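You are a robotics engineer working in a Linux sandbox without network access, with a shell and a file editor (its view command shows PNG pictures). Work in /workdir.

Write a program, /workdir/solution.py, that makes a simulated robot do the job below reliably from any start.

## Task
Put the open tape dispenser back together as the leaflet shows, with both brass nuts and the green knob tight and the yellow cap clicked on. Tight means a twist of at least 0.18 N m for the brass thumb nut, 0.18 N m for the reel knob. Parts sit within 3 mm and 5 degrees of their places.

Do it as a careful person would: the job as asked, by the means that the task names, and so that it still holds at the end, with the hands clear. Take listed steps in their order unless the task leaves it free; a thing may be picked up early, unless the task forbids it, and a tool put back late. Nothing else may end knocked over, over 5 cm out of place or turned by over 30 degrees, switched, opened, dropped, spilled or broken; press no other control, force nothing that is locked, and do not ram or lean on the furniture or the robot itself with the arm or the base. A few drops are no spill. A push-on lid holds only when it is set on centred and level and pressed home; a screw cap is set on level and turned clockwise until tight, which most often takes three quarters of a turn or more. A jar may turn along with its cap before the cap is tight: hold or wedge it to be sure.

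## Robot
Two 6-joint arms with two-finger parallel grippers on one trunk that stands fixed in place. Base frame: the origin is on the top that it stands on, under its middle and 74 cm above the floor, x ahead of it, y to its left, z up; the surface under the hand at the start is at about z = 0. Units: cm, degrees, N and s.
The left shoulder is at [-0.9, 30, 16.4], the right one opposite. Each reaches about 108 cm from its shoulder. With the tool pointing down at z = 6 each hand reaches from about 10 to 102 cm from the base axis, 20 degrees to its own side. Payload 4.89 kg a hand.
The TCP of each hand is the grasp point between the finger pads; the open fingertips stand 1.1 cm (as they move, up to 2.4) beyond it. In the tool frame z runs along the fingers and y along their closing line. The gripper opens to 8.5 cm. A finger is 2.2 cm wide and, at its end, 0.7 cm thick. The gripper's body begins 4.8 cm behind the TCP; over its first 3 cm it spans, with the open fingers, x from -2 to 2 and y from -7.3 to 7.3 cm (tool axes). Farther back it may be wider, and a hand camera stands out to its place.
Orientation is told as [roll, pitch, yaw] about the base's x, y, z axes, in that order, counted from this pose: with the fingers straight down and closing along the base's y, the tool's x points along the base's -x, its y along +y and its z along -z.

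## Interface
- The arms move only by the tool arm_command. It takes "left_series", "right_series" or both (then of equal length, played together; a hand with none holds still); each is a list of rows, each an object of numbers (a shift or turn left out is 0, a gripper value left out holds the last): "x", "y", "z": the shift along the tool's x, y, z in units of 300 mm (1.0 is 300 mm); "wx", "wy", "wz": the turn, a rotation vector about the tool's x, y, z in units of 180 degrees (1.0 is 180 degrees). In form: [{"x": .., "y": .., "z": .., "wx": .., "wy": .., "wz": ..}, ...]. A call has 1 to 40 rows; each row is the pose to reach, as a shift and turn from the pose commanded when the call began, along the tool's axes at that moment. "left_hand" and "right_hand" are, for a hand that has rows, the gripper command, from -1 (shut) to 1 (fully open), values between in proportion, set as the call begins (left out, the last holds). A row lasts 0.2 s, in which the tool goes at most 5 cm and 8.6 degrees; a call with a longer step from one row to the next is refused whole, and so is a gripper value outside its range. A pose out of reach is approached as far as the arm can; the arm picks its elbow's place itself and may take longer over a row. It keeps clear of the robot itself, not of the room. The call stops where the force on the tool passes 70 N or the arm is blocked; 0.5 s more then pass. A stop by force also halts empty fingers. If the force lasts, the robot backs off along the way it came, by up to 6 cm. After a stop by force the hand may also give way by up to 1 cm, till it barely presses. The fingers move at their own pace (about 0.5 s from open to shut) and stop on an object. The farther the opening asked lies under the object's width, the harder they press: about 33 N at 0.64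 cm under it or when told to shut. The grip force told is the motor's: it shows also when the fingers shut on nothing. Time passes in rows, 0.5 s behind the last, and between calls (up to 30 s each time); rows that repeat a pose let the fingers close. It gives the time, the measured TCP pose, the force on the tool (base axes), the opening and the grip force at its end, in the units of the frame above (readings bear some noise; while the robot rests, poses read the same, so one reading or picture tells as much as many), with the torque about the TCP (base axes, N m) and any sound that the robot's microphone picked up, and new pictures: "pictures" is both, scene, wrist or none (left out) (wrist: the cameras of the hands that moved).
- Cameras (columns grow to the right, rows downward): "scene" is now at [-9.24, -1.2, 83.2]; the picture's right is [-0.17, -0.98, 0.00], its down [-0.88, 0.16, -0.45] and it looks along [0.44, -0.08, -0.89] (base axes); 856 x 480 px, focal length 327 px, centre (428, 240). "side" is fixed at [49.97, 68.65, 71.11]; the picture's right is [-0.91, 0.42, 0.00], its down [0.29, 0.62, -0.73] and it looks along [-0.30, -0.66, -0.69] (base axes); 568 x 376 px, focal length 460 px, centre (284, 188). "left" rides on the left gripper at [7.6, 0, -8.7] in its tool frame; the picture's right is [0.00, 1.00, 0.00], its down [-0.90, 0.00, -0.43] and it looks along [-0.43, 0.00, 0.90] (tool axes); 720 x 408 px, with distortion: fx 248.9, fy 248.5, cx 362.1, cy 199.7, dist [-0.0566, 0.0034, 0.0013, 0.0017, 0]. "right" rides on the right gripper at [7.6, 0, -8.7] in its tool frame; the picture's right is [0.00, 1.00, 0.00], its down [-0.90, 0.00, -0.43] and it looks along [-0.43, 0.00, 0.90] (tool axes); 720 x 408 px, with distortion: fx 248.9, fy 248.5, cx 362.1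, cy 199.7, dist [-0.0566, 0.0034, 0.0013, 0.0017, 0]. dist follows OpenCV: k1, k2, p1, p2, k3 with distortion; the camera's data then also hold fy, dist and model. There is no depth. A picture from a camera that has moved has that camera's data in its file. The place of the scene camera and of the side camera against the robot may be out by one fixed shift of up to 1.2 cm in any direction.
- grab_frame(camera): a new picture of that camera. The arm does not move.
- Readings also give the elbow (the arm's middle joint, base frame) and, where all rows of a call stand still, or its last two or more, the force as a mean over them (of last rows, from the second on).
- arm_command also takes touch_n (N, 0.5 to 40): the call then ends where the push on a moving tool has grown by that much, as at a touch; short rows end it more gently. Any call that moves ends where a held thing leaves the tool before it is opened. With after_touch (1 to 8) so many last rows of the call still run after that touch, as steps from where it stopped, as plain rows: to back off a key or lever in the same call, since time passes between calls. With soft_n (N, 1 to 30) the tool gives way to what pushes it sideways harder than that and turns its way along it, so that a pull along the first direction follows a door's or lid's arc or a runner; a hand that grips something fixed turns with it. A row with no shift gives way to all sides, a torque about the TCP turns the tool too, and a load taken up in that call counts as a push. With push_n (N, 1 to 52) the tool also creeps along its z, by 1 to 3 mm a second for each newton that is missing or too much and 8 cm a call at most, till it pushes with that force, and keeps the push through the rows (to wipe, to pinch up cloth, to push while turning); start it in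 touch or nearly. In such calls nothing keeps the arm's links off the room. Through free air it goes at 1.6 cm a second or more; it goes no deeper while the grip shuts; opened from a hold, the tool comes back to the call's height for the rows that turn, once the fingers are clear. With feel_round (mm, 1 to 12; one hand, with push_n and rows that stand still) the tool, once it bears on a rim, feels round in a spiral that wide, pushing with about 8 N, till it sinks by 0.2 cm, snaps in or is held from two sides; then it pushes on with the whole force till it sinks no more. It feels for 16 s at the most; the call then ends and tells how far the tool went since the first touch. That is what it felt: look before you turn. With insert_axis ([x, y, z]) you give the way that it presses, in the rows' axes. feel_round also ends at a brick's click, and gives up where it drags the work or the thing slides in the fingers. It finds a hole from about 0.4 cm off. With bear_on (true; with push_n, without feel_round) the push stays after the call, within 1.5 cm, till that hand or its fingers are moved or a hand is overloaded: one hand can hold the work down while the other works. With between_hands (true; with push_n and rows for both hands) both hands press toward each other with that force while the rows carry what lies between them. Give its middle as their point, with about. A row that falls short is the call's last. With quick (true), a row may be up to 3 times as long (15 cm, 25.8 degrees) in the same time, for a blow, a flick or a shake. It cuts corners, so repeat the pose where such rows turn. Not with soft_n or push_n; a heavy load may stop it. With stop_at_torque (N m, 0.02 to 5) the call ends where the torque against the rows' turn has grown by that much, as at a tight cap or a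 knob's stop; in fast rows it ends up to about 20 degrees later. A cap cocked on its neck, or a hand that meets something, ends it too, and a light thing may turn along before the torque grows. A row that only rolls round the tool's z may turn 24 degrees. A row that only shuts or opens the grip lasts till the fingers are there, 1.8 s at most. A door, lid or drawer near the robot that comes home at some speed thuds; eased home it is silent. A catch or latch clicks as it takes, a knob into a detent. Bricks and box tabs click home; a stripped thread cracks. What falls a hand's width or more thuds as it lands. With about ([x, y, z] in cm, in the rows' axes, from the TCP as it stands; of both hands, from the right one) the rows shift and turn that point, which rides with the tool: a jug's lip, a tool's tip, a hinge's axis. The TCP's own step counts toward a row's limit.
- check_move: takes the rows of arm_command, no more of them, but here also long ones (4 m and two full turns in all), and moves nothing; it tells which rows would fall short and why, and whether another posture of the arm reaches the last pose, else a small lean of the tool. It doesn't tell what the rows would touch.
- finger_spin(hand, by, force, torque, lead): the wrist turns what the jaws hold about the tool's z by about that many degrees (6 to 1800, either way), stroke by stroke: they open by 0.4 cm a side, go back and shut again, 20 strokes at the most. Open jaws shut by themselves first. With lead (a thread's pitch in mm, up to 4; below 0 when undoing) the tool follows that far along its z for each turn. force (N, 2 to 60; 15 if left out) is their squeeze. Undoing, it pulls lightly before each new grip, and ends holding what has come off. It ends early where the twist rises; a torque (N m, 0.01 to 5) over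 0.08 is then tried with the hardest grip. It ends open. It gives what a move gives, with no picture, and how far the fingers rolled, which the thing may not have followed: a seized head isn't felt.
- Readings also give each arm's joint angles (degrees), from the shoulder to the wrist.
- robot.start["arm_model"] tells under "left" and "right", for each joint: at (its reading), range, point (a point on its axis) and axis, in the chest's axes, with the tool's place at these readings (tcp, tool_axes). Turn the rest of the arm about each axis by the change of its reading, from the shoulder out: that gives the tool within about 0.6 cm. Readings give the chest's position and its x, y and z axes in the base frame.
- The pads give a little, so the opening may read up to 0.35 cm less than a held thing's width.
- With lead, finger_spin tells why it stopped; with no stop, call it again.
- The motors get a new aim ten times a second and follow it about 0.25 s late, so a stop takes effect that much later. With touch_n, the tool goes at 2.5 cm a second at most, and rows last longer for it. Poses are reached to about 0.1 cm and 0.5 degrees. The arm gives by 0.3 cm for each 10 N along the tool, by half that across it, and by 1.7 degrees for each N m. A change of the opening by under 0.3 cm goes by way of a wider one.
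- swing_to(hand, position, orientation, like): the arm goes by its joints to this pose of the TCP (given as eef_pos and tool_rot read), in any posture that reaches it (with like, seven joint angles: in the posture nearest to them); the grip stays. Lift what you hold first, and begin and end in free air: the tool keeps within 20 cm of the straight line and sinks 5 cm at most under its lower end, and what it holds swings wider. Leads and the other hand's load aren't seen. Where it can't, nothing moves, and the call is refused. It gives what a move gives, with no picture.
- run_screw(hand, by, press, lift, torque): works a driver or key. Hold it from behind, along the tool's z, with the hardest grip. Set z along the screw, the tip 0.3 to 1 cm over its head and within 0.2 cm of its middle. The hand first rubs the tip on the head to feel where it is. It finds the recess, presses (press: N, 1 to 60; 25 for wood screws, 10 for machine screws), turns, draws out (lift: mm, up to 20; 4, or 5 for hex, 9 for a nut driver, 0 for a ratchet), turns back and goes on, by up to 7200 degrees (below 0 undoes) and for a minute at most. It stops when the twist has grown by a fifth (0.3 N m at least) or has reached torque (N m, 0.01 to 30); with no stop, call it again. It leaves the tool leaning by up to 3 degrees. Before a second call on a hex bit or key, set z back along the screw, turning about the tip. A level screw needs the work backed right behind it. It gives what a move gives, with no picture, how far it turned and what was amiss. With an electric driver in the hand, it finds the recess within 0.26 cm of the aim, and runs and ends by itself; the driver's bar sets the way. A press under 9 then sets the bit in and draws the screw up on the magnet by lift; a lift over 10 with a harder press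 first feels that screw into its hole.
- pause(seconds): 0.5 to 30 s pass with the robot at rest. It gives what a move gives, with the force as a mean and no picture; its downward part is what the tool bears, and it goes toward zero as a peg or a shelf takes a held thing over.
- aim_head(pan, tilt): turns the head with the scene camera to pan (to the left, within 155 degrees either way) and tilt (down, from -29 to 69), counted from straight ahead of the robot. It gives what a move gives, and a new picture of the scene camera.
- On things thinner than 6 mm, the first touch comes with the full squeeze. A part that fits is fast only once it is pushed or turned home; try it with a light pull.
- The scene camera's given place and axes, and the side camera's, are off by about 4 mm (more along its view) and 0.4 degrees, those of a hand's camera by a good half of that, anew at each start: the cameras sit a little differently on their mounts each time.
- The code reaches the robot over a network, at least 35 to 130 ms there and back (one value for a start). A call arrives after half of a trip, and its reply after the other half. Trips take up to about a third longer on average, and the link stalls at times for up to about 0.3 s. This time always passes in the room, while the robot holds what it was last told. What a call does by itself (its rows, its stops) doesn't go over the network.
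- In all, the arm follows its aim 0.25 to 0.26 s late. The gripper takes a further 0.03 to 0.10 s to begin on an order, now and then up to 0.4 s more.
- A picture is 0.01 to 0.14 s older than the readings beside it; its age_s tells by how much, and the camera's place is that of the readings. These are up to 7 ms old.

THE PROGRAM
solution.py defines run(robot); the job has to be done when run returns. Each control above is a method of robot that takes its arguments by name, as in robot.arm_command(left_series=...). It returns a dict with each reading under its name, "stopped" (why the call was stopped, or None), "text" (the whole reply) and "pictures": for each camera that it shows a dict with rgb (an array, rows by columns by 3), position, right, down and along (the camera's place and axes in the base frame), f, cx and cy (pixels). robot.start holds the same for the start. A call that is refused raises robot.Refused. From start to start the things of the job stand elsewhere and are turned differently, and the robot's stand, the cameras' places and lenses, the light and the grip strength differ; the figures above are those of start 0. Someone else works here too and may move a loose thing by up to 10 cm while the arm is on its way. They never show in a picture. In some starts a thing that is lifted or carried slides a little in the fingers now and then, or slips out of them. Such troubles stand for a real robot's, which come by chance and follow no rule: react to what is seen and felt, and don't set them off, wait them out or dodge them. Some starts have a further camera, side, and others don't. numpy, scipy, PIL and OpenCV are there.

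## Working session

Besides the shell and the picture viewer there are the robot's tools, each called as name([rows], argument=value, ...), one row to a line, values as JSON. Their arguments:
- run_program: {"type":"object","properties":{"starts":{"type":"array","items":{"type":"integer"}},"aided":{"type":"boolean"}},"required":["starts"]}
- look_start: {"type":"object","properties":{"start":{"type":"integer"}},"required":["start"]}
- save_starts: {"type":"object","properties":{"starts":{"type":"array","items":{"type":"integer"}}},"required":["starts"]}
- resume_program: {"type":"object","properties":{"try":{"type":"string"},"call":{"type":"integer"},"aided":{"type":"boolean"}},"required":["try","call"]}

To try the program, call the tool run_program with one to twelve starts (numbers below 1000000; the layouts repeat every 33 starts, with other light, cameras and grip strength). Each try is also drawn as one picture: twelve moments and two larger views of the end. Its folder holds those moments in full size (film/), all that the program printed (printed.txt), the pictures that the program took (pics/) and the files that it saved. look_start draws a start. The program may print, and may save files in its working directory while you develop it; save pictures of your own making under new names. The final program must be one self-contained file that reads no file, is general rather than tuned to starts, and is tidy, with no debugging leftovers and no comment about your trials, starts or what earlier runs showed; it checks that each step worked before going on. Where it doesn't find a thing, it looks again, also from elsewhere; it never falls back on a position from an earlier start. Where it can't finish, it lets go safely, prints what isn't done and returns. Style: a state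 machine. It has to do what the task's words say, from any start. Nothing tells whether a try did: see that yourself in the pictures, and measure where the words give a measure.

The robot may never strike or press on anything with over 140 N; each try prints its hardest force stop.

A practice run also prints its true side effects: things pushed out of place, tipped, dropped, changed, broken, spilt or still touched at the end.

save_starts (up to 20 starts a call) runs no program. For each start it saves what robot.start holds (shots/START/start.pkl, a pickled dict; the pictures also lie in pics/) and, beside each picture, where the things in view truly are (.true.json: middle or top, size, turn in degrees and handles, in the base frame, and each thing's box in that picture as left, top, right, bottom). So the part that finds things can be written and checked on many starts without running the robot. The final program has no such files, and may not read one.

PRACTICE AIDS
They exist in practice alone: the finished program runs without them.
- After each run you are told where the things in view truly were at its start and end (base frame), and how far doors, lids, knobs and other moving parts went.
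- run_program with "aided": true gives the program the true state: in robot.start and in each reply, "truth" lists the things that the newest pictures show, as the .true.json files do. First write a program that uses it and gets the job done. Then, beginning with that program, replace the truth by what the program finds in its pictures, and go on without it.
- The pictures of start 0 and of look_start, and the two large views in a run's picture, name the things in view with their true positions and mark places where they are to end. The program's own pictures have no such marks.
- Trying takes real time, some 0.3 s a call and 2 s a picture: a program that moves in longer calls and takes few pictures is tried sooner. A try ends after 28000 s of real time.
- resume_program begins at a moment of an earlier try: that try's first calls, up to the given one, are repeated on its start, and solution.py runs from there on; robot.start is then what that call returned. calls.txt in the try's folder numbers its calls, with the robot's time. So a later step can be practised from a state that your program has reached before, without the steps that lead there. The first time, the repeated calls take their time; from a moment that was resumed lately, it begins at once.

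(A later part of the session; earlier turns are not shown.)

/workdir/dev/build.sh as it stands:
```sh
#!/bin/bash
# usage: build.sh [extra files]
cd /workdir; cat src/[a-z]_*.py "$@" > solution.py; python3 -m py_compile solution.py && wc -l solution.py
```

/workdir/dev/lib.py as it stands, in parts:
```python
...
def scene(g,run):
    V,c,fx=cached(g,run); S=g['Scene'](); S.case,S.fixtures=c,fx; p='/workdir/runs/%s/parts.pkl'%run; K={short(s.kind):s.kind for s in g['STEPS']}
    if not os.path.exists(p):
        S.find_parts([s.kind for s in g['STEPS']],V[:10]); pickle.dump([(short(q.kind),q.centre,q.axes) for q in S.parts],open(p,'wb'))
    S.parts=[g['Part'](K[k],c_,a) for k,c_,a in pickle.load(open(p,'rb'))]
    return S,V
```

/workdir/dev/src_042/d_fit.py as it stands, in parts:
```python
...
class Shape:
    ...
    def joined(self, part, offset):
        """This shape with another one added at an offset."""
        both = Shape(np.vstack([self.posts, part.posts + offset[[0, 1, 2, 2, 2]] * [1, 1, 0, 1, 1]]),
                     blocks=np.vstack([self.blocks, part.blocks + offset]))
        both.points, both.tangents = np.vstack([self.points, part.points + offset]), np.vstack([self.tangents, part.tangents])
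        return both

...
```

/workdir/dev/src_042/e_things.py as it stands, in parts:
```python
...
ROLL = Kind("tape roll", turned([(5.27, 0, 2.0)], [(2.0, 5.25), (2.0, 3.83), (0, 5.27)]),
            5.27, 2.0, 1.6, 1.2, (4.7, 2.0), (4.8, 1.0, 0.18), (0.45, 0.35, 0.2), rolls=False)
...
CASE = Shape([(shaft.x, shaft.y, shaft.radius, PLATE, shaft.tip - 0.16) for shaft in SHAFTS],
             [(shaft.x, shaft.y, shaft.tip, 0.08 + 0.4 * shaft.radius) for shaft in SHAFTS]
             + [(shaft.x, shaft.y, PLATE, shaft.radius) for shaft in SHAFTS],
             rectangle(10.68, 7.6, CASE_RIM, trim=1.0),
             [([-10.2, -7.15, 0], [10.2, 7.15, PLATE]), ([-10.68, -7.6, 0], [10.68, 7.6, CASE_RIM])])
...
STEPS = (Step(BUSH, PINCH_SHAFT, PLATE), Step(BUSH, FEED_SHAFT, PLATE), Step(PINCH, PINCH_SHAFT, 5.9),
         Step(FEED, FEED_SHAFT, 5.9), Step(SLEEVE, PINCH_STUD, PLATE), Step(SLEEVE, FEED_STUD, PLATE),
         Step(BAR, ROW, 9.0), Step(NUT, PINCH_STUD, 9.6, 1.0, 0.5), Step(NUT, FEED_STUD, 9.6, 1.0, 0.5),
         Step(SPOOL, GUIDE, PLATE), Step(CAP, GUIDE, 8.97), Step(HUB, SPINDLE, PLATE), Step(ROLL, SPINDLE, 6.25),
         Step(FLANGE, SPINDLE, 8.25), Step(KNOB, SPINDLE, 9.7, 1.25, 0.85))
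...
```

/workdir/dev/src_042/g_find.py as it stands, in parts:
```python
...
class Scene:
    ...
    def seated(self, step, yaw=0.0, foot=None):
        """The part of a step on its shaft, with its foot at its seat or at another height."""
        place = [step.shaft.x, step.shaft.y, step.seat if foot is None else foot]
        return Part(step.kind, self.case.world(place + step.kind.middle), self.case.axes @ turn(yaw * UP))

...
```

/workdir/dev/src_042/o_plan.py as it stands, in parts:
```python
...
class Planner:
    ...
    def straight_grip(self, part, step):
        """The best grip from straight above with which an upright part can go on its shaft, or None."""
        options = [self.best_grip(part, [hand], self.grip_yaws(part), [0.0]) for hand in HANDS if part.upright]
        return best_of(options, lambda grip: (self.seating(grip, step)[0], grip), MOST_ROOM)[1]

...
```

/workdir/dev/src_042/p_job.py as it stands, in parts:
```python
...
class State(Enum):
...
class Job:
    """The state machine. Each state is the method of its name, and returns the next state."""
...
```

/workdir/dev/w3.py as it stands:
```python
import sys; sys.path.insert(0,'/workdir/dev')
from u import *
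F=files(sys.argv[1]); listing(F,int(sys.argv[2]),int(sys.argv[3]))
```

run_program(starts=[198,199,202,203,206,210,211,212,213,214,216,219])

```text
start 198: the program ran to its end; ended at 1175 s after 382 calls; force stops 0; side effects: none; picture: runs/043_start198/film.png
truly, at the start (base frame, cm): open dispenser case middle [34.0, -14.5, 5.6], turned -93.0 degrees; brass bush middle [30.1, 10.6, 1.3], turned -6.0 degrees; pillar sleeve middle [45.8, 30.3, 2.0], turned 55.0 degrees; brass bush middle [15.2, 23.9, 0.5], turned -153.0 degrees; pillar sleeve middle [14.9, 0.2, 2.0], turned 136.0 degrees; ribbed feed roller middle [45.3, 1.8, 1.2], turned 90.0 degrees; rubber pinch roller middle [20.5, -5.8, 1.5], turned -11.0 degrees; bridge bar middle [40.7, 12.0, 2.3], turned 0.0 degrees; guide spool middle [47.5, -6.1, 2.0], turned -128.0 degrees; reel hub middle [15.6, -26.4, 2.3], turned -110.0 degrees; small tape roll middle [50.3, -46.7, 1.0], turned 9.0 degrees; reel flange middle [33.0, -49.1, 0.8], turned -124.0 degrees; brass thumb nut middle [10.5, -9.6, 0.8], turned -176.0 degrees; brass thumb nut middle [12.2, -14.4, 0.8], turned -52.0 degrees; shaft cap middle [40.1, -37.2, 0.7], turned 19.0 degrees; reel knob middle [22.0, -42.9, 0.8], turned -119.0 degrees
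truly, at the end (base frame, cm): open dispenser case middle [33.8, -14.4, 5.6], turned -92.0 degrees; pillar sleeve middle [28.5, -6.4, 7.0], turned 62.0 degrees; pillar sleeve middle [39.7, -6.7, 7.0], turned 98.0 degrees; ribbed feed roller middle [32.8, -6.6, 7.4], turned 180.0 degrees; rubber pinch roller middle [35.3, -6.6, 7.4], turned -41.0 degrees; bridge bar middle [34.1, -6.6, 9.3], turned 89.0 degrees; guide spool middle [28.9, -11.6, 7.0], turned -94.0 degrees; reel hub middle [35.1, -19.4, 7.3], turned -83.0 degrees; small tape roll middle [35.0, -19.4, 7.3], turned 53.0 degrees; reel flange middle [35.1, -19.5, 9.0], turned -47.0 degrees; brass thumb nut middle [39.6, -6.7, 10.3], turned 102.0 degrees; brass thumb nut middle [28.4, -6.4, 10.3], turned -110.0 degrees; shaft cap middle [28.9, -11.6, 9.7], turned 64.0 degrees; reel knob middle [35.1, -19.4, 10.6], turned -52.0 degrees
The dispenser is put together.

start 199: the program ran to its end; ended at 1057 s after 332 calls; force stops 0; side effects: none; picture: runs/043_start199/film.png
truly, at the start (base frame, cm): open dispenser case middle [34.4, 13.0, 5.6], turned -94.0 degrees; brass bush middle [34.1, 40.2, 1.3], turned 136.0 degrees; pillar sleeve middle [20.2, 35.1, 2.0], turned -37.0 degrees; brass bush middle [6.5, 28.9, 0.5], turned 120.0 degrees; pillar sleeve middle [17.5, 23.8, 2.0], turned 47.0 degrees; ribbed feed roller middle [15.6, 54.2, 1.5], turned -141.0 degrees; rubber pinch roller middle [18.7, 18.2, 1.5], turned 140.0 degrees; bridge bar middle [40.7, 42.0, 2.3], turned 0.0 degrees; guide spool middle [17.9, 11.3, 2.0], turned 101.0 degrees; reel hub middle [39.9, -6.9, 2.3], turned -90.0 degrees; small tape roll middle [42.1, -21.4, 1.0], turned 16.0 degrees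; reel flange middle [15.8, -15.4, 0.8], turned -169.0 degrees; brass thumb nut middle [34.9, 59.3, 0.8], turned 55.0 degrees; brass thumb nut middle [47.1, 16.2, 0.8], turned -82.0 degrees; shaft cap middle [31.5, -7.0, 0.7], turned 80.0 degrees; reel knob middle [29.2, -17.4, 0.8], turned 38.0 degrees
truly, at the end (base frame, cm): open dispenser case middle [34.2, 13.0, 5.6], turned -95.0 degrees; pillar sleeve middle [40.4, 20.4, 7.0], turned -114.0 degrees; pillar sleeve middle [29.2, 21.3, 7.0], turned 17.0 degrees; ribbed feed roller middle [33.6, 20.9, 7.4], turned 178.0 degrees; rubber pinch roller middle [36.0, 20.7, 7.4], turned 81.0 degrees; bridge bar middle [34.9, 20.8, 9.3], turned -94.0 degrees; guide spool middle [29.4, 16.0, 7.0], turned 70.0 degrees; reel hub middle [35.2, 8.0, 7.3], turned -78.0 degrees; small tape roll middle [35.1, 8.0, 7.3], turned 60.0 degrees; reel flange middle [35.2, 8.0, 9.0], turned -170.0 degrees; brass thumb nut middle [29.2, 21.2, 10.3], turned -16.0 degrees; brass thumb nut middle [40.4, 20.3, 10.3], turned -106.0 degrees; shaft cap middle [29.4, 16.0, 9.7], turned 109.0 degrees; reel knob middle [35.2, 7.9, 10.6], turned 11.0 degrees; roller bin middle [60.8, 71.0, 6.3], turned -88.0 degrees
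The dispenser is put together.

start 202: the program ran to its end; ended at 1050 s after 330 calls; force stops 0; side effects: none; picture: runs/043_start202/film.png
truly, at the start (base frame, cm): open dispenser case middle [38.1, -10.7, 5.6], turned -180.0 degrees; brass bush middle [48.0, 4.1, 0.5], turned -126.0 degrees; pillar sleeve middle [15.4, -8.8, 2.0], turned 34.0 degrees; brass bush middle [41.5, 0.5, 0.5], turned -83.0 degrees; pillar sleeve middle [31.2, 29.0, 2.8], turned -100.0 degrees; ribbed feed roller middle [19.7, 14.2, 1.5], turned -144.0 degrees; rubber pinch roller middle [30.0, 0.8, 1.5], turned 23.0 degrees; bridge bar middle [40.7, 17.0, 2.3], turned 0.0 degrees; guide spool middle [51.5, -52.0, 2.0], turned 174.0 degrees; reel hub middle [27.6, -30.0, 2.3], turned -106.0 degrees; small tape roll middle [49.9, -37.0, 1.0], turned 155.0 degrees; reel flange middle [26.7, -48.5, 0.8], turned 87.0 degrees; brass thumb nut middle [24.6, 28.8, 1.6], turned 132.0 degrees; brass thumb nut middle [9.7, -3.9, 0.8], turned -168.0 degrees; shaft cap middle [27.3, -39.7, 0.7], turned -97.0 degrees; reel knob middle [17.9, -31.4, 0.8], turned 46.0 degrees
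truly, at the end (base frame, cm): open dispenser case middle [38.0, -10.7, 5.6], turned 179.0 degrees; brass bush middle [45.7, -12.1, 5.5], turned -67.0 degrees; pillar sleeve middle [45.6, -16.4, 7.0], turned 31.0 degrees; brass bush middle [45.8, -9.6, 5.5], turned -69.0 degrees; pillar sleeve middle [45.9, -5.3, 7.0], turned -147.0 degrees; ribbed feed roller middle [45.8, -9.7, 7.4], turned 170.0 degrees; rubber pinch roller middle [45.7, -12.1, 7.4], turned 7.0 degrees; bridge bar middle [45.8, -10.8, 9.3], turned -2.0 degrees; guide spool middle [40.7, -5.8, 7.0], turned -143.0 degrees; reel hub middle [32.9, -11.9, 7.3], turned -92.0 degrees; small tape roll middle [32.8, -11.9, 7.3], turned -145.0 degrees; reel flange middle [32.8, -11.9, 9.0], turned 146.0 degrees; brass thumb nut middle [45.6, -16.5, 10.3], turned 24.0 degrees; brass thumb nut middle [45.9, -5.3, 10.3], turned 25.0 degrees; shaft cap middle [40.7, -5.7, 9.7], turned -83.0 degrees; reel knob middle [32.9, -11.9, 10.6], turned 106.0 degrees
The dispenser is put together.

start 203: the program ran to its end; ended at 1638 s after 568 calls; force stops 0; side effects: none; picture: runs/043_start203/film.png
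truly, at the start (base frame, cm): open dispenser case middle [20.5, 0.0, 5.6], turned -178.0 degrees; pillar sleeve middle [34.3, 7.7, 2.0], turned 13.0 degrees; brass bush middle [51.2, 21.9, 0.5], turned -56.0 degrees; pillar sleeve middle [48.4, 30.4, 2.0], turned 44.0 degrees; ribbed feed roller middle [17.7, 45.1, 1.5], turned -9.0 degrees; rubber pinch roller middle [25.9, 41.3, 2.3], turned -75.0 degrees; bridge bar middle [40.7, 32.0, 2.3], turned 0.0 degrees; guide spool middle [33.7, 11.9, 2.0], turned 170.0 degrees; reel hub middle [46.2, -5.4, 2.3], turned -87.0 degrees; small tape roll middle [45.2, -23.3, 1.0], turned -93.0 degrees; reel flange middle [16.4, -25.5, 0.8], turned -169.0 degrees; brass thumb nut middle [11.0, 23.3, 0.8], turned -19.0 degrees; brass thumb nut middle [45.1, 16.5, 0.8], turned -17.0 degrees; shaft cap middle [46.4, 10.8, 0.7], turned 71.0 degrees; reel knob middle [34.9, -12.3, 0.8], turned -95.0 degrees; dispenser leaflet middle [64.2, 5.0, 13.3], turned -90.0 degrees
truly, at the end (base frame, cm): open dispenser case middle [20.6, -0.3, 5.6], turned -179.0 degrees; brass bush middle [28.3, 1.2, 5.5], turned -67.0 degrees; pillar sleeve middle [28.3, 5.5, 7.0], turned -30.0 degrees; brass bush middle [28.4, -1.3, 5.5], turned -131.0 degrees; pillar sleeve middle [28.5, -5.7, 7.0], turned -2.0 degrees; ribbed feed roller middle [28.4, 1.2, 7.4], turned -117.0 degrees; rubber pinch roller middle [28.4, -1.3, 7.4], turned -60.0 degrees; bridge bar middle [28.4, 0.0, 9.3], turned -179.0 degrees; guide spool middle [23.1, 4.8, 7.0], turned -130.0 degrees; reel hub middle [15.6, -1.8, 7.3], turned -54.0 degrees; small tape roll middle [15.6, -1.9, 7.3], turned -31.0 degrees; reel flange middle [15.7, -1.8, 9.0], turned -155.0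 degrees; brass thumb nut middle [28.5, -5.7, 10.3], turned -108.0 degrees; brass thumb nut middle [28.3, 5.5, 10.3], turned 108.0 degrees; shaft cap middle [23.1, 4.8, 9.7], turned 57.0 degrees; reel knob middle [15.6, -1.8, 10.6], turned -82.0 degrees
Trouble in approach, with 12 steps to go: out of reach
Trouble in align, with 8 steps to go: a part left the fingers
Trouble in align, with 7 steps to go: a part left the fingers
The dispenser is put together.

start 206: the program ran to its end; ended at 1093 s after 347 calls; force stops 0; side effects: none; picture: runs/043_start206/film.png
truly, at the start (base frame, cm): open dispenser case middle [22.7, -4.3, 5.6], turned -88.0 degrees; brass bush middle [33.6, 30.0, 1.3], turned 44.0 degrees; pillar sleeve middle [35.5, 0.5, 2.0], turned -20.0 degrees; brass bush middle [45.3, 6.0, 0.5], turned -54.0 degrees; pillar sleeve middle [34.2, 23.8, 2.8], turned -165.0 degrees; ribbed feed roller middle [37.0, -14.1, 1.5], turned -126.0 degrees; rubber pinch roller middle [36.7, -9.2, 1.5], turned -10.0 degrees; bridge bar middle [40.7, 22.0, 2.3], turned 0.0 degrees; guide spool middle [46.3, -7.6, 2.0], turned -11.0 degrees; reel hub middle [45.8, -15.7, 2.3], turned 89.0 degrees; small tape roll middle [34.7, -40.8, 1.0], turned -4.0 degrees; reel flange middle [15.6, -23.9, 0.8], turned -78.0 degrees; brass thumb nut middle [7.9, 27.6, 0.8], turned -83.0 degrees; brass thumb nut middle [40.1, 32.3, 1.6], turned -17.0 degrees; shaft cap middle [23.8, -43.5, 0.7], turned 100.0 degrees; reel knob middle [37.1, -30.0, 0.8], turned 126.0 degrees
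truly, at the end (base frame, cm): open dispenser case middle [22.4, -4.5, 5.6], turned -87.0 degrees; brass bush middle [20.9, 3.2, 5.5], turned 44.0 degrees; pillar sleeve middle [16.5, 3.1, 7.0], turned -5.0 degrees; brass bush middle [23.3, 3.3, 5.5], turned -22.0 degrees; pillar sleeve middle [27.7, 3.5, 7.0], turned 109.0 degrees; ribbed feed roller middle [20.9, 3.2, 7.4], turned -139.0 degrees; rubber pinch roller middle [23.3, 3.4, 7.4], turned -40.0 degrees; bridge bar middle [22.0, 3.3, 9.3], turned 93.0 degrees; guide spool middle [17.3, -2.1, 7.0], turned 19.0 degrees; reel hub middle [24.0, -9.4, 7.3], turned 105.0 degrees; small tape roll middle [24.0, -9.3, 7.3], turned 70.0 degrees; reel flange middle [24.0, -9.5, 9.0], turned -65.0 degrees; brass thumb nut middle [16.5, 3.1, 10.3], turned 140.0 degrees; brass thumb nut middle [27.7, 3.5, 10.3], turned -60.0 degrees; shaft cap middle [17.3, -2.1, 9.7], turned 141.0 degrees; reel knob middle [24.0, -9.4, 10.6], turned 117.0 degrees
The dispenser is put together.

start 210: the program ran to its end; ended at 1156 s after 388 calls; force stops 0; side effects: none; picture: runs/043_start210/film.png
truly, at the start (base frame, cm): open dispenser case middle [34.8, -15.0, 5.6], turned -90.0 degrees; brass bush middle [11.0, 20.6, 0.5], turned -85.0 degrees; pillar sleeve middle [18.1, 8.9, 2.0], turned 12.0 degrees; brass bush middle [25.6, 20.3, 1.3], turned -110.0 degrees; pillar sleeve middle [17.0, 22.1, 2.0], turned -156.0 degrees; ribbed feed roller middle [36.3, 30.7, 1.5], turned -15.0 degrees; rubber pinch roller middle [46.6, -2.2, 1.5], turned -19.0 degrees; bridge bar middle [40.7, 12.0, 2.3], turned 0.0 degrees; guide spool middle [52.6, -28.9, 2.0], turned -48.0 degrees; reel hub middle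 [38.2, -55.8, 2.3], turned -69.0 degrees; small tape roll middle [22.3, -34.9, 1.0], turned 104.0 degrees; brass thumb nut middle [35.4, 17.6, 1.6], turned 138.0 degrees; brass thumb nut middle [17.6, 17.2, 0.8], turned -86.0 degrees; shaft cap middle [49.7, -23.2, 0.7], turned 150.0 degrees; reel knob middle [40.7, -35.5, 0.8], turned -171.0 degrees; dispenser leaflet middle [64.0, -3.0, 13.3], turned -92.0 degrees
truly, at the end (base frame, cm): open dispenser case middle [34.4, -15.3, 5.6], turned -90.0 degrees; brass bush middle [33.1, -7.5, 5.5], turned -156.0 degrees; pillar sleeve middle [40.0, -7.5, 7.0], turned 14.0 degrees; brass bush middle [35.6, -7.5, 5.5], turned -122.0 degrees; pillar sleeve middle [28.8, -7.5, 7.0], turned 173.0 degrees; ribbed feed roller middle [33.2, -7.5, 7.4], turned -31.0 degrees; rubber pinch roller middle [35.6, -7.5, 7.4], turned -3.0 degrees; bridge bar middle [34.4, -7.4, 9.3], turned -90.0 degrees; guide spool middle [29.4, -12.7, 7.0], turned 27.0 degrees; reel hub middle [35.8, -20.3, 7.3], turned -10.0 degrees; small tape roll middle [35.7, -20.2, 7.3], turned 133.0 degrees; reel flange middle [35.8, -20.3, 9.0], turned 0.0 degrees; brass thumb nut middle [40.0, -7.4, 10.3], turned 173.0 degrees; brass thumb nut middle [28.8, -7.5, 10.3], turned -154.0 degrees; shaft cap middle [29.4, -12.7, 9.7], turned 180.0 degrees; reel knob middle [35.8, -20.3, 10.6], turned 175.0 degrees
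Trouble in align, with 12 steps to go: a part left the fingers
The dispenser is put together.

start 211: the program ran to its end; ended at 1143 s after 393 calls; force stops 0; side effects: none; picture: runs/043_start211/film.png
truly, at the start (base frame, cm): open dispenser case middle [20.9, -2.2, 5.6], turned 82.0 degrees; pillar sleeve middle [18.6, 15.2, 2.0], turned 92.0 degrees; brass bush middle [35.3, 20.9, 1.3], turned -53.0 degrees; pillar sleeve middle [45.0, 3.6, 2.0], turned 41.0 degrees; ribbed feed roller middle [37.7, -12.0, 1.5], turned 156.0 degrees; rubber pinch roller middle [19.5, 22.3, 1.5], turned -53.0 degrees; bridge bar middle [40.7, 22.0, 2.3], turned 0.0 degrees; guide spool middle [44.5, -3.6, 2.0], turned -167.0 degrees; reel hub middle [38.6, -25.5, 2.3], turned 103.0 degrees; small tape roll middle [50.1, -47.4, 1.0], turned 100.0 degrees; reel flange middle [32.4, -41.5, 0.8], turned 121.0 degrees; brass thumb nut middle [49.3, 13.8, 0.8], turned 36.0 degrees; brass thumb nut middle [13.8, 27.7, 0.8], turned -59.0 degrees; shaft cap middle [14.6, -16.7, 0.7], turned -140.0 degrees; reel knob middle [48.3, -20.4, 0.8], turned -53.0 degrees; dispenser leaflet middle [64.6, -4.9, 13.3], turned -89.0 degrees
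truly, at the end (base frame, cm): open dispenser case middle [20.6, -2.2, 5.6], turned 81.0 degrees; brass bush middle [20.6, -10.1, 5.5], turned -123.0 degrees; pillar sleeve middle [24.9, -10.8, 7.0], turned 54.0 degrees; brass bush middle [18.1, -9.7, 5.5], turned -54.0 degrees; pillar sleeve middle [13.8, -9.0, 7.0], turned 55.0 degrees; ribbed feed roller middle [20.6, -10.1, 7.4], turned 126.0 degrees; rubber pinch roller middle [18.2, -9.7, 7.4], turned -113.0 degrees; bridge bar middle [19.3, -9.9, 9.3], turned 81.0 degrees; guide spool middle [25.1, -5.6, 7.0], turned -135.0 degrees; reel hub middle [19.9, 2.9, 7.3], turned 149.0 degrees; small tape roll middle [19.8, 3.0, 7.3], turned -171.0 degrees; reel flange middle [19.9, 2.9, 9.0], turned -172.0 degrees; brass thumb nut middle [13.8, -9.1, 10.3], turned -6.0 degrees; brass thumb nut middle [24.9, -10.8, 10.3], turned -147.0 degrees; shaft cap middle [25.1, -5.6, 9.8], turned -64.0 degrees; reel knob middle [20.0, 2.9, 10.6], turned -52.0 degrees
The dispenser is put together.

start 212: the program ran to its end; ended at 1191 s after 383 calls; force stops 0; side effects: none; picture: runs/043_start212/film.png
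truly, at the start (base frame, cm): open dispenser case middle [23.7, 0.2, 5.6], turned -4.0 degrees; brass bush middle [23.8, 40.5, 0.7], turned -1.0 degrees; pillar sleeve middle [34.3, 17.7, 2.8], turned 88.0 degrees; brass bush middle [38.6, 38.6, 1.3], turned 138.0 degrees; pillar sleeve middle [7.0, 18.8, 2.0], turned -92.0 degrees; ribbed feed roller middle [43.3, 15.0, 1.5], turned 179.0 degrees; rubber pinch roller middle [32.0, 41.8, 1.5], turned -124.0 degrees; bridge bar middle [35.7, 27.0, 2.3], turned 0.0 degrees; guide spool middle [20.3, -25.1, 2.0], turned 12.0 degrees; reel hub middle [40.4, -18.4, 2.3], turned 105.0 degrees; small tape roll middle [34.1, -45.9, 1.0], turned -107.0 degrees; reel flange middle [6.3, -20.0, 0.8], turned -174.0 degrees; brass thumb nut middle [27.7, 20.7, 1.6], turned 74.0 degrees; brass thumb nut middle [29.1, 33.0, 1.6], turned -111.0 degrees; shaft cap middle [38.2, -32.8, 0.7], turned -91.0 degrees; reel knob middle [42.9, -6.5, 0.8], turned -17.0 degrees
truly, at the end (base frame, cm): open dispenser case middle [23.3, 0.3, 5.6], turned -4.0 degrees; pillar sleeve middle [16.0, 6.4, 7.0], turned 104.0 degrees; pillar sleeve middle [15.2, -4.7, 7.0], turned -105.0 degrees; ribbed feed roller middle [15.5, -0.3, 7.4], turned -136.0 degrees; rubber pinch roller middle [15.7, 2.1, 7.4], turned 177.0 degrees; bridge bar middle [15.6, 0.8, 9.3], turned -4.0 degrees; guide spool middle [20.4, -4.5, 7.0], turned 56.0 degrees; reel hub middle [28.4, 1.3, 7.3], turned 137.0 degrees; small tape roll middle [28.3, 1.3, 7.3], turned -17.0 degrees; reel flange middle [28.4, 1.4, 9.0], turned -146.0 degrees; brass thumb nut middle [16.0, 6.5, 10.3], turned 49.0 degrees; brass thumb nut middle [15.1, -4.7, 10.3], turned 179.0 degrees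; shaft cap middle [20.3, -4.5, 9.7], turned -31.0 degrees; reel knob middle [28.4, 1.3, 10.6], turned -30.0 degrees; roller bin middle [55.8, 56.0, 6.3], turned -88.0 degrees; dispenser leaflet middle [58.6, 0.2, 13.3], turned -91.0 degrees
Trouble in align, with 12 steps to go: a part left the fingers
The dispenser is put together.

start 213: the program ran to its end; ended at 1063 s after 346 calls; force stops 0; side effects: none; picture: runs/043_start213/film.png
truly, at the start (base frame, cm): open dispenser case middle [38.2, -8.0, 5.6], turned -98.0 degrees; brass bush middle [31.0, 17.5, 1.3], turned 1.0 degrees; pillar sleeve middle [10.5, -7.5, 2.0], turned 153.0 degrees; brass bush middle [21.6, 7.9, 0.5], turned 76.0 degrees; pillar sleeve middle [32.2, 13.5, 2.8], turned -98.0 degrees; ribbed feed roller middle [28.6, 37.4, 1.5], turned 175.0 degrees; rubber pinch roller middle [19.1, 20.6, 1.5], turned -163.0 degrees; bridge bar middle [40.7, 22.0, 2.3], turned 0.0 degrees; guide spool middle [25.5, -6.8, 2.0], turned -44.0 degrees; reel hub middle [26.4, -31.2, 2.3], turned 92.0 degrees; small tape roll middle [41.4, -35.9, 1.0], turned 158.0 degrees; reel flange middle [31.3, -50.3, 0.8], turned -78.0 degrees; brass thumb nut middle [16.2, 28.4, 0.8], turned -30.0 degrees; brass thumb nut middle [58.5, 28.1, 0.8], turned 11.0 degrees; shaft cap middle [17.4, -10.5, 0.7], turned -144.0 degrees; reel knob middle [22.8, -15.0, 0.8], turned 170.0 degrees
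truly, at the end (base frame, cm): open dispenser case middle [37.8, -8.3, 5.6], turned -97.0 degrees; pillar sleeve middle [33.2, 0.2, 7.0], turned 122.0 degrees; pillar sleeve middle [44.3, -1.3, 7.0], turned -110.0 degrees; ribbed feed roller middle [37.6, -0.4, 7.4], turned 99.0 degrees; rubber pinch roller middle [40.0, -0.7, 7.4], turned 138.0 degrees; bridge bar middle [38.8, -0.6, 9.3], turned 83.0 degrees; guide spool middle [33.2, -5.1, 7.0], turned 0.0 degrees; reel hub middle [38.6, -13.4, 7.3], turned 107.0 degrees; small tape roll middle [38.5, -13.4, 7.3], turned -158.0 degrees; reel flange middle [38.6, -13.5, 9.0], turned 3.0 degrees; brass thumb nut middle [33.2, 0.2, 10.3], turned -122.0 degrees; brass thumb nut middle [44.4, -1.2, 10.3], turned -15.0 degrees; shaft cap middle [33.2, -5.1, 9.7], turned -159.0 degrees; reel knob middle [38.6, -13.4, 10.6], turned 110.0 degrees; dispenser leaflet middle [62.9, -15.7, 13.3], turned -85.0 degrees; roller bin middle [60.8, 51.0, 6.3], turned -88.0 degrees
The dispenser is put together.

start 214: the program ran to its end; ended at 1131 s after 360 calls; force stops 0; side effects: none; picture: runs/043_start214/film.png
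truly, at the start (base frame, cm): open dispenser case middle [34.8, 5.0, 5.6], turned -90.0 degrees; brass bush middle [36.7, 33.2, 1.3], turned -95.0 degrees; pillar sleeve middle [45.2, 10.1, 2.0], turned 175.0 degrees; brass bush middle [47.0, 6.3, 0.5], turned -95.0 degrees; pillar sleeve middle [46.1, 0.5, 2.0], turned 160.0 degrees; ribbed feed roller middle [37.2, 48.8, 1.5], turned -23.0 degrees; rubber pinch roller middle [17.1, 26.5, 1.5], turned -16.0 degrees; bridge bar middle [40.7, 32.0, 2.3], turned 0.0 degrees; guide spool middle [18.3, 20.6, 2.0], turned -172.0 degrees; reel hub middle [36.3, -15.9, 2.3], turned -91.0 degrees; small tape roll middle [39.5, -35.5, 1.0], turned -62.0 degrees; reel flange middle [14.4, -16.5, 0.8], turned 93.0 degrees; brass thumb nut middle [20.6, -1.4, 0.8], turned 86.0 degrees; brass thumb nut middle [20.9, 4.5, 0.8], turned 152.0 degrees; shaft cap middle [26.2, -11.0, 0.7], turned 153.0 degrees; reel knob middle [52.7, -20.2, 0.8], turned 39.0 degrees
truly, at the end (base frame, cm): open dispenser case middle [34.4, 5.0, 5.6], turned -90.0 degrees; brass bush middle [35.7, 12.7, 5.5], turned -96.0 degrees; pillar sleeve middle [28.8, 12.8, 7.0], turned 160.0 degrees; brass bush middle [33.2, 12.8, 5.5], turned 130.0 degrees; pillar sleeve middle [40.1, 12.8, 7.0], turned 161.0 degrees; ribbed feed roller middle [33.2, 12.8, 7.4], turned -53.0 degrees; rubber pinch roller middle [35.7, 12.8, 7.4], turned -76.0 degrees; bridge bar middle [34.4, 12.8, 9.3], turned -90.0 degrees; guide spool middle [29.5, 7.6, 7.0], turned -157.0 degrees; reel hub middle [35.9, 0.0, 7.3], turned -62.0 degrees; small tape roll middle [35.8, 0.1, 7.3], turned 2.0 degrees; reel flange middle [35.8, 0.0, 9.0], turned 122.0 degrees; brass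 thumb nut middle [40.0, 12.8, 10.3], turned 81.0 degrees; brass thumb nut middle [28.8, 12.8, 10.3], turned 173.0 degrees; shaft cap middle [29.4, 7.6, 9.7], turned 166.0 degrees; reel knob middle [35.8, 0.0, 10.6], turned 114.0 degrees
The dispenser is put together.

start 216: the program ran to its end; ended at 1235 s after 420 calls; force stops 0; side effects: none; picture: runs/043_start216/film.png
truly, at the start (base frame, cm): open dispenser case middle [32.8, -1.5, 5.6], turned 82.0 degrees; pillar sleeve middle [45.1, 27.6, 2.0], turned 18.0 degrees; brass bush middle [48.4, 23.8, 0.5], turned 35.0 degrees; pillar sleeve middle [28.8, 41.5, 0.7], turned -176.0 degrees; rubber pinch roller middle [35.8, 22.2, 2.3], turned 48.0 degrees; bridge bar middle [40.7, 27.0, 2.3], turned 0.0 degrees; guide spool middle [46.9, 8.6, 2.0], turned 4.0 degrees; reel hub middle [36.2, -19.5, 2.3], turned -89.0 degrees; small tape roll middle [40.2, -32.6, 1.0], turned 106.0 degrees; reel flange middle [25.8, -32.4, 0.8], turned 27.0 degrees; brass thumb nut middle [28.5, 25.2, 1.6], turned 169.0 degrees; brass thumb nut middle [13.5, 25.2, 0.8], turned 43.0 degrees; shaft cap middle [13.1, -9.4, 0.7], turned 178.0 degrees; reel knob middle [16.9, -1.3, 0.8], turned 162.0 degrees; dispenser leaflet middle [62.9, 0.3, 13.3], turned -85.0 degrees; roller bin middle [60.8, 56.0, 6.3], turned -88.0 degrees
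truly, at the end (base frame, cm): open dispenser case middle [32.5, -1.4, 5.6], turned 83.0 degrees; brass bush middle [32.8, -9.2, 5.5], turned 106.0 degrees; pillar sleeve middle [26.0, -8.4, 7.0], turned -29.0 degrees; brass bush middle [30.3, -8.9, 5.5], turned 53.0 degrees; pillar sleeve middle [37.1, -9.8, 7.0], turned -159.0 degrees; ribbed feed roller middle [32.8, -9.2, 7.4], turned -43.0 degrees; rubber pinch roller middle [30.3, -8.9, 7.4], turned 34.0 degrees; bridge bar middle [31.6, -9.1, 9.3], turned 83.0 degrees; guide spool middle [37.1, -4.6, 7.0], turned -55.0 degrees; reel hub middle [31.6, 3.8, 7.3], turned -56.0 degrees; small tape roll middle [31.6, 3.9, 7.3], turned 170.0 degrees; reel flange middle [31.7, 3.8, 9.0], turned 58.0 degrees; brass thumb nut middle [37.1, -9.8, 10.3], turned 130.0 degrees; brass thumb nut middle [26.0, -8.5, 10.3], turned -44.0 degrees; shaft cap middle [37.1, -4.6, 9.7], turned 164.0 degrees; reel knob middle [31.7, 3.8, 10.6], turned -169.0 degrees
Trouble in set_down, with 12 steps to go: a part left the fingers
The dispenser is put together.

start 219: the program ran to its end; ended at 1183 s after 378 calls; force stops 0; side effects: none; picture: runs/043_start219/film.png
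truly, at the start (base frame, cm): open dispenser case middle [41.1, -2.8, 5.6], turned 178.0 degrees; brass bush middle [28.3, 17.5, 1.3], turned -170.0 degrees; pillar sleeve middle [24.6, 3.9, 2.0], turned -163.0 degrees; brass bush middle [26.6, -8.4, 0.5], turned -10.0 degrees; pillar sleeve middle [38.5, 37.0, 0.7], turned -167.0 degrees; ribbed feed roller middle [33.5, 41.5, 1.5], turned -72.0 degrees; rubber pinch roller middle [49.7, 11.4, 1.5], turned -111.0 degrees; bridge bar middle [40.7, 22.0, 2.3], turned 0.0 degrees; guide spool middle [20.5, -6.1, 2.0], turned 65.0 degrees; reel hub middle [28.1, -19.6, 2.3], turned -77.0 degrees; small tape roll middle [40.1, -44.2, 1.0], turned -146.0 degrees; reel flange middle [25.0, -38.6, 0.8], turned -102.0 degrees; brass thumb nut middle [16.5, 8.2, 0.8], turned 84.0 degrees; brass thumb nut middle [43.2, 10.7, 1.6], turned 163.0 degrees; shaft cap middle [45.3, -29.3, 0.7], turned -155.0 degrees; reel knob middle [43.7, -21.2, 0.8], turned 14.0 degrees
truly, at the end (base frame, cm): open dispenser case middle [40.3, -3.1, 5.6], turned 179.0 degrees; pillar sleeve middle [48.0, -8.8, 7.0], turned -176.0 degrees; brass bush middle [48.1, -2.0, 5.5], turned 82.0 degrees; pillar sleeve middle [48.2, 2.4, 7.0], turned 128.0 degrees; ribbed feed roller middle [48.1, -2.0, 7.4], turned 159.0 degrees; rubber pinch roller middle [48.1, -4.5, 7.4], turned -172.0 degrees; bridge bar middle [48.1, -3.2, 9.3], turned -1.0 degrees; guide spool middle [43.0, 1.8, 7.0], turned 35.0 degrees; reel hub middle [35.3, -4.4, 7.3], turned -44.0 degrees; small tape roll middle [35.2, -4.5, 7.3], turned -68.0 degrees; reel flange middle [35.2, -4.4, 9.0], turned -88.0 degrees; brass thumb nut middle [48.0, -8.8, 10.3], turned 83.0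 degrees; brass thumb nut middle [48.2, 2.4, 10.3], turned 162.0 degrees; shaft cap middle [43.0, 1.8, 9.7], turned -109.0 degrees; reel knob middle [35.3, -4.5, 10.6], turned -59.0 degrees; roller bin middle [60.8, 51.0, 6.3], turned -88.0 degrees
The dispenser is put together.
```

View /workdir/runs/043_start203/film.png

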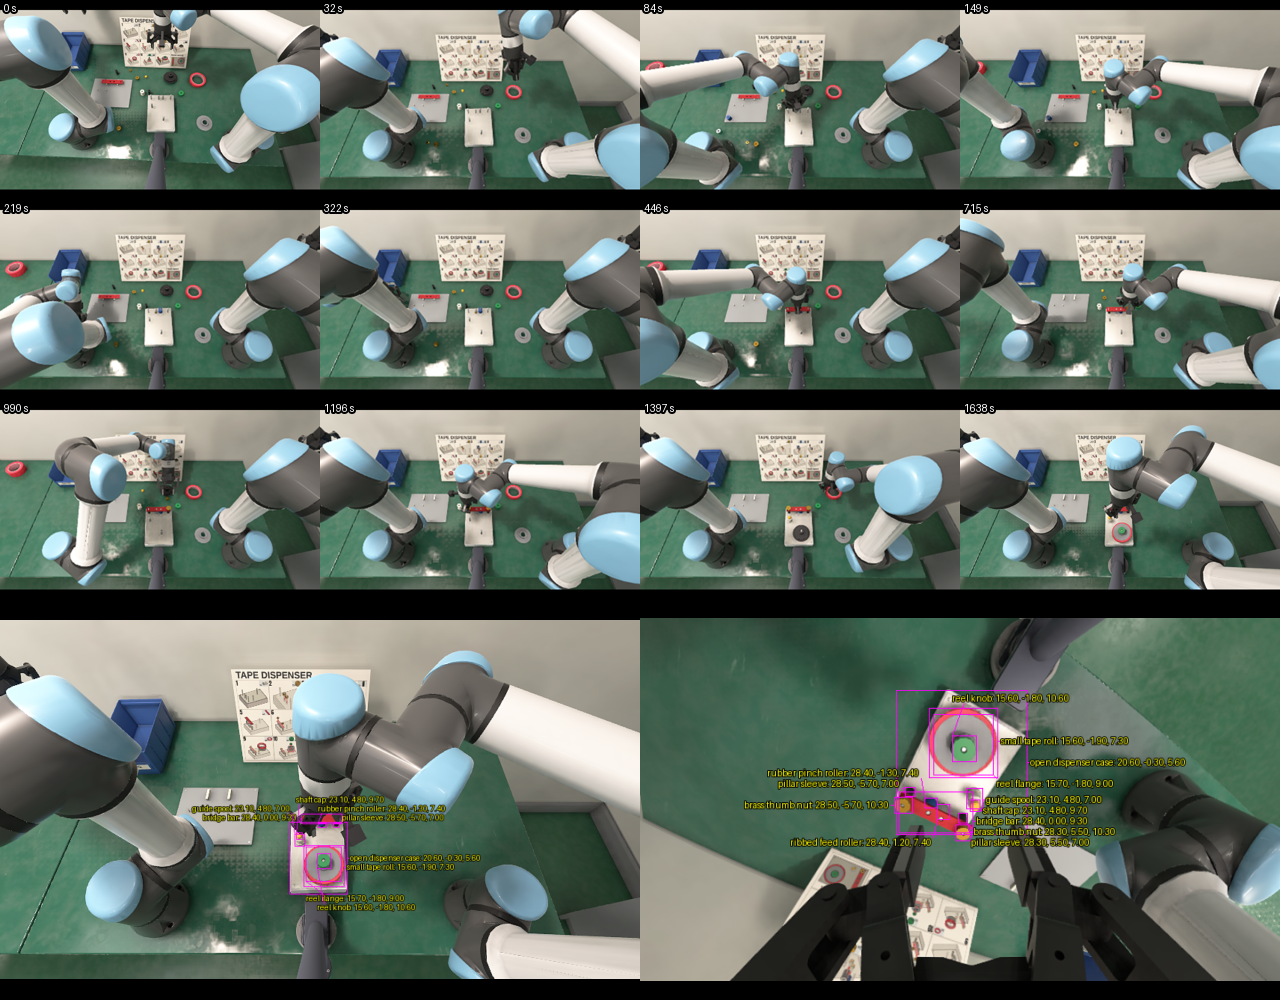

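```bash
cd /workdir; cat dev/resume.py | cut -c1-220; python dev/w3.py 032_start108 62 90; cat runs/032_start108/printed.txt; cmp solution.py dev/solution_042.py && echo same
```

```text
for _st in STEPS[:DONE]: CASE=CASE.joined(_st.kind.shape, np.array([_st.shaft.x, _st.shaft.y, _st.seat]))
def run(robot):
    j=Job(robot); j.steps=list(STEPS[DONE:]); j.rig.cap_clicked=DONE>10; j.run()
62 264_l [31, -5, 16]; 63 273_l [31, -5, 16]; 64 275_r [57, -29, 8]; 65 281_r [57, -29, 3]; 66 284_r [31, -5, 15]; 67 289_r [31, -5, 16]; 68 291_r [44, -5, 9]; 69 295_r [44, -5, 5]; 70 298_r [24, 3, 18]; 71 304_r [24, 3, 16]; 72 306_r [39, -23, 8]; 73 310_r [39, -23, 4]; 74 312_r [20, 5, 17]; 75 317_r [20, 5, 16]; 76 319_r [18, 4, 16]; 77 321_r [24, 2, 18]; 78 323_r [29, 1, 16]; 79 326_r [24, 1, 17]; 80 329_l [24, -25, 8]; 81 335_l [25, -25, 3]; 82 337_l [23, 3, 16]; 83 344_l [24, 3, 16]; 84 356_r [28, -19, 16]; 85 358_r [33, -25, 11]; 86 360_r [36, -33, 16]; 87 362_r [30, -27, 11]; 88 364_r [32, -26, 8]; 89 369_r [32, -26, 3]; 
Giving up: align was tried too often.
Not done: reel flange on the spindle; reel knob on the spindle
same
```

```bash
cd /workdir; cat > dev/h9.py <<'EOF'

DONE=12
for _st in STEPS[:DONE]: CASE=CASE.joined(_st.kind.shape, np.array([_st.shaft.x, _st.shaft.y, _st.seat]))
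_survey=Job.survey; _once=[]
def survey(self):
    nxt=_survey(self)
    if nxt is State.CHOOSE and not _once:
        _once.append(1); self.placed=True; self.visits['GRASP']=self.visits['INSERT']=1
        self.scene.parts=[p for p in self.scene.parts if p.kind is not ROLL]
        self.part=self.scene.seated(self.step); self.grip=self.planner.straight_grip(self.part,self.step)
    return nxt
Job.survey=survey
def run(robot):
    j=Job(robot); j.steps=list(STEPS[DONE:]); j.rig.cap_clicked=True; j.run()
EOF
dev/build.sh dev/rec.py dev/h9.py
```

```text
1899 solution.py
```

resume_program(try="032_start108", call=317, aided=true)

```text
start 108: the program ran to its end; ended at 1320 s after 126 calls; force stops 0; side effects: none; picture: runs/044_start108/film.png
truly, at the start (base frame, cm): open dispenser case middle [25.8, -2.3, 5.6], turned 93.0 degrees; brass bush middle [29.0, 30.6, 1.3], turned -82.0 degrees; pillar sleeve middle [21.9, 33.8, 2.0], turned 159.0 degrees; brass bush middle [44.5, 37.8, 0.8], turned -27.0 degrees; pillar sleeve middle [30.8, 26.7, 2.8], turned 119.0 degrees; ribbed feed roller middle [35.3, 22.2, 2.3], turned 56.0 degrees; rubber pinch roller middle [16.8, 27.6, 1.5], turned 59.0 degrees; bridge bar middle [40.7, 32.0, 2.3], turned 0.0 degrees; guide spool middle [23.4, -36.8, 2.0], turned -47.0 degrees; reel hub middle [44.5, -5.4, 2.3], turned -122.0 degrees; small tape roll middle [39.4, -27.8, 1.0], turned 94.0 degrees; reel flange middle [24.6, -25.1, 0.8], turned -127.0 degrees; brass thumb nut middle [48.3, 16.4, 0.8], turned 144.0 degrees; brass thumb nut middle [29.6, 41.4, 1.6], turned -36.0 degrees; shaft cap middle [57.2, -29.1, 0.7], turned -136.0 degrees; reel knob middle [37.7, 7.3, 0.8], turned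 88.0 degrees
truly, at the end (base frame, cm): open dispenser case middle [25.5, -2.1, 5.6], turned 93.0 degrees; brass bush middle [24.7, -10.0, 5.5], turned -171.0 degrees; pillar sleeve middle [31.6, -9.6, 7.0], turned 128.0 degrees; brass bush middle [27.2, -9.8, 5.5], turned -54.0 degrees; pillar sleeve middle [20.4, -10.2, 7.0], turned 72.0 degrees; ribbed feed roller middle [27.2, -9.8, 7.4], turned 71.0 degrees; rubber pinch roller middle [24.7, -10.0, 7.4], turned 14.0 degrees; bridge bar middle [26.0, -9.9, 9.3], turned -87.0 degrees; guide spool middle [30.7, -4.4, 7.0], turned -62.0 degrees; reel hub middle [23.9, 2.8, 7.3], turned -107.0 degrees; small tape roll middle [23.8, 2.9, 7.3], turned 179.0 degrees; reel flange middle [23.8, 2.7, 9.0], turned -88.0 degrees; brass thumb nut middle [20.4, -10.2, 10.3], turned 95.0 degrees; brass thumb nut middle [31.5, -9.6, 10.3], turned -128.0 degrees; shaft cap middle [30.6, -4.4, 9.8], turned -105.0 degrees; reel knob middle [23.9, 2.8, 10.6], turned 78.0 degrees
The dispenser is put together.
```

```bash
cd /workdir; cp dev/solution_042.py solution.py; r=$(ls -d runs/044*); grep -v "^view [0-9]* [a-z]* $" $r/log.txt | awk '/CHECK/{f=1} f' | cut -c1-190 | head -70
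```

```text
## 42 1011 CHECK tape roll on the spindle
view 18 left true [24.0, 2.8, 7.8] tilt 7 off(tool) [-0.31  0.13 -0.5 ]
# case [-0.01 -0.01  0.  ] 0.02 0.66
# check 1 6.81 6.25 0.89
  1022.5 l n34 {'left_hand': -0.86} -> [18.79  1.24 15.74] [-0.1, 15.0, -165.0] F[-0.6 -0.5 -0.7] T[-0.02  0.02 -0.01] w0.54 g0 
view 19 left true [24.0, 2.8, 7.8] tilt 7 off(tool) [ 0.06 -0.23 -0.55]
  1026.0 l n14 {'left_hand': -0.86} -> [24.09  2.98 17.36] [-0.1, -19.9, -74.9] F[-0.2 -1.  -0.1] T[ 0.    0.02 -0.02] w0.54 g0 
view 20 left true [24.0, 2.8, 7.8] tilt 7 off(tool) [ 0.03 -0.09 -0.6 ]
  1029.6 l n14 {'left_hand': -0.86} -> [29.61  4.09 15.72] [0.2, 15.1, 14.8] F[-0.2  0.1  1.1] T[0.   0.01 0.01] w0.54 g0 
view 21 left true [24.0, 2.8, 7.8] tilt 7 off(tool) [ 0.23  0.24 -0.51]
  1032.9 l n13 {'left_hand': -0.86} -> [24.11  4.12 17.31] [0.2, -10.1, 95.1] F[ 0.  -0.5 -0.1] T[0.01 0.04 0.02] w0.45 g0 
view 22 left true [24.0, 2.8, 7.8] tilt 7 off(tool) [-0.31  0.13 -0.5 ]
# case [0. 0. 0.] 0.05 0.62
# check 5 6.76 6.25 0.91
## 51 1033 APPROACH tape roll on the spindle
  1047.6 l n22 {'left_hand': 0.08} -> [27.42  5.86 13.24] [-0.1, -11.7, -54.7] F[-0.2 -0.2 -0.7] T[-0.01 -0.01  0.03] w4.57 g0 
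view 23 left true [24.0, 2.8, 7.8] tilt 7 off(tool) [-0.01 -0.   -0.05]
# approach False [23.99  2.7   7.75] [-0.01 -0.1  -0.  ] 0.79
## 53 1048 GRASP tape roll on the spindle
  1049.0 l n2 {'left_hand': -0.29} -> [27.28  5.72 11.66] [-0.1, -11.7, -55.2] F[ 0.  -0.3  0.8] T[0.   0.   0.01] w2.97 g0 
  1050.3 l n2 {'touch_n': 5} -> [27.29  5.73 10.33] [-0.1, -11.7, -55.2] F[-0.8  0.  -0.4] T[-0.01 -0.02 -0.03] w2.97 g0 
  1051.3 l n2 {'touch_n': 5} -> [27.38  5.62 10.24] [-0.1, -11.7, -55.2] F[-0.7 -1.   0. ] T[-0.02  0.04 -0.01] w2.97 g0 
  1052.3 l n2 {'touch_n': 5} -> [27.4   5.74 10.32] [-0.1, -11.7, -55.2] F[ 0.2  0.  -0.6] T[-0.01  0.   -0.03] w2.97 g0 
  1053.8 l n4 {'left_hand': -1.0} -> [27.4   5.74 10.33] [-0.1, -11.7, -55.2] F[ 0.6 -0.7 -0.1] T[ 0.02 -0.01 -0.01] w1.63 g44 
view 24 left true [23.9, 2.9, 7.8] tilt 7 off(tool) [ 0.21  0.04 -0.09]
# grip [ 0.01 -0.   -0.  ] 7.74 0.52
## 59 1054 SET_DOWN tape roll on the spindle
  1057.0 l n12 {} -> [46.08 -1.94  5.02] [0.2, -3.9, -30.2] F[ 0.1 -0.6 -1.2] T[ 0.05 -0.04 -0.04] w1.63 g44 
  1059.2 l n8 {'touch_n': 3} -> [46.1  -2.04  3.53] [0.2, -3.8, -30.2] F[-0.2  0.3 -1.4] T[ 0.05 -0.05  0.  ] w1.63 g44 ["stopped in row 8 (left hand): the force on the tool changed by as mu
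  1060.8 l n4 {'left_hand': -0.29} -> [46.1  -2.04  3.53] [0.2, -3.8, -30.2] F[ 1.  -1.2 -0.5] T[ 0.02  0.   -0.01] w3.05 g0 
  1062.5 l n5 {} -> [46.01 -1.93 15.88] [0.2, -3.8, -30.2] F[0.3 0.3 0.5] T[0.   0.03 0.03] w3.05 g0 
## 63 1062 INSPECT tape roll on the spindle
  1066.5 l n17 {} -> [44.3  67.19 34.05] [-0.5, 0.3, 50.4] F[-0.9  0.5 -0.7] T[ 0.    0.   -0.03] w3.05 g0 
  1072.1 r n25 {'right_hand': -0.86} -> [40.64  0.05  8.91] [0.2, 25.1, 120.0] F[0.1 0.8 1. ] T[0.   0.02 0.01] w0.56 g0 
view 25 right true [43.9, -5.9, 1.0] tilt 0 off(tool) [-0.11  0.08 -0.05]
  1076.7 r n19 {'right_hand': -0.86} -> [45.41 -5.28 11.52] [0.1, -9.8, 30.0] F[-0.1  0.8  0.5] T[-0.01  0.    0.04] w0.56 g0 
view 26 right true [43.9, -5.9, 1.0] tilt 0 off(tool) [ 0.08  0.12 -0.01]
  1081.2 r n19 {'right_hand': -0.86} -> [ 47.72 -12.16   8.88] [0.0, 25.0, -60.1] F[-0.5  0.  -0.4] T[-0.04  0.    0.03] w0.56 g0 
view 27 right true [43.9, -5.9, 1.0] tilt 0 off(tool) [ 0.11 -0.08  0.05]
  1085.4 r n17 {'right_hand': -0.86} -> [43.19 -6.99 11.61] [-0.1, -10.0, -130.1] F[-0.6  0.2  0.5] T[-0.01  0.    0.01] w0.56 g0 
view 28 right true [43.9, -5.9, 1.0] tilt 0 off(tool) [-0.03 -0.14  0.01]
# inspect 4 [43.82 -5.91  1.  ] 0.0 0.94
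## 72 1085 APPROACH tape roll on the spindle
  1089.8 r n16 {} -> [ 44.63 -67.21  34.19] [0.0, 0.1, -50.3] F[0.1 0.  0.6] T[ 0.03  0.   -0.01] w0.56 g0 
  1094.5 l n21 {'left_hand': 0.08} -> [46.85 -2.72  8.06] [0.0, 0.0, -42.6] F[-0.3  0.3 -0.6] T[ 0.   -0.02 -0.02] w4.68 g0 
view 29 left true [43.9, -5.9, 1.0] tilt 0 off(tool) [-0.05  0.06  0.  ]
# approach True [43.92 -5.97  1.  ] [ 0.1  -0.06  0.  ] 0.83
## 75 1094 GRASP tape roll on the spindle
  1095.7 l n2 {'left_hand': -0.29} -> [46.99 -2.71  4.97] [0.0, 0.0, -42.6] F[ 0.1 -0.1  0.2] T[ 0.02  0.03 -0.03] w3.03 g0 
  1097.0 l n2 {'touch_n': 5} -> [46.94 -2.7   3.66] [0.0, 0.0, -42.6] F[ 0.  -0.7 -0.4] T[-0.01 -0.02 -0.01] w3.03 g0 
  1098.5 l n4 {'left_hand': -1.0} -> [46.94 -2.7   3.67] [0.0, 0.0, -42.6] F[1.2 0.9 1.1] T[-0.02  0.07 -0.02] w1.66 g44 
view 30 left true [44.0, -6.1, 1.0] tilt 0 off(tool) [-0.14 -0.04  0.  ]
# grip [-0.11 -0.08  0.  ] 0.0 0.74
## 79 1098 ALIGN tape roll on the spindle
  1101.4 l n10 {} -> [27.09  6.   16.94] [0.0, 0.1, -42.5] F[-0.3 -0.4 -1.4] T[ 0.05 -0.03 -0.02] w1.66 g44 
view 31 left true [24.1, 2.6, 14.2] tilt 0 off(tool) [0.01 0.   0.07]
# grip [-0.   0.   0.1] 0.1 0.71
# case [-0.03  0.14  0.  ] 0.03 0.68
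## 81 1101 INSERT tape roll on the spindle
  1103.1 l n2 {'touch_n': 5} -> [27.1   6.09 15.21] [-0.3, -0.2, -42.6] F[ 0.1 -0.2 -0.7] T[ 0.02 -0.05  0.01] w1.66 g44 
# engage [-0.06  0.01 12.47]
  1106.1 l n3 {'touch_n': 6} -> [27.05  6.11  9.95] [-0.3, -0.2, -42.5] F[ 0.  -0.6  1.4] T[-0.02 -0.03  0.02] w1.66 g43 ["stopped in row 3 (left hand): the force on the tool changed by as m
# inserted 6.21 6.25
  1107.6 l n4 {'left_hand': -0.29} -> [27.05  6.11  9.95] [-0.3, -0.2, -42.5] F[ 0.4 -0.1 -0.2] T[-0.02  0.    0.  ] w3.06 g0 
  1109.0 l n4 {} -> [27.03  6.14 15.92] [-0.3, -0.2, -42.5] F[-0.1  0.2  0.5] T[-0.01 -0.01  0.02] w3.06 g0 
## 85 1109 CHECK tape roll on the spindle
view 32 left true [24.1, 2.7, 7.3] tilt 0 off(tool) [20.45 -7.03 -6.33]
# case [-0.03  0.03  0.  ] 0.15 0.63
# check 1 6.25 6.25 0.84
## 86 1109 CHOOSE reel flange on the spindle
```

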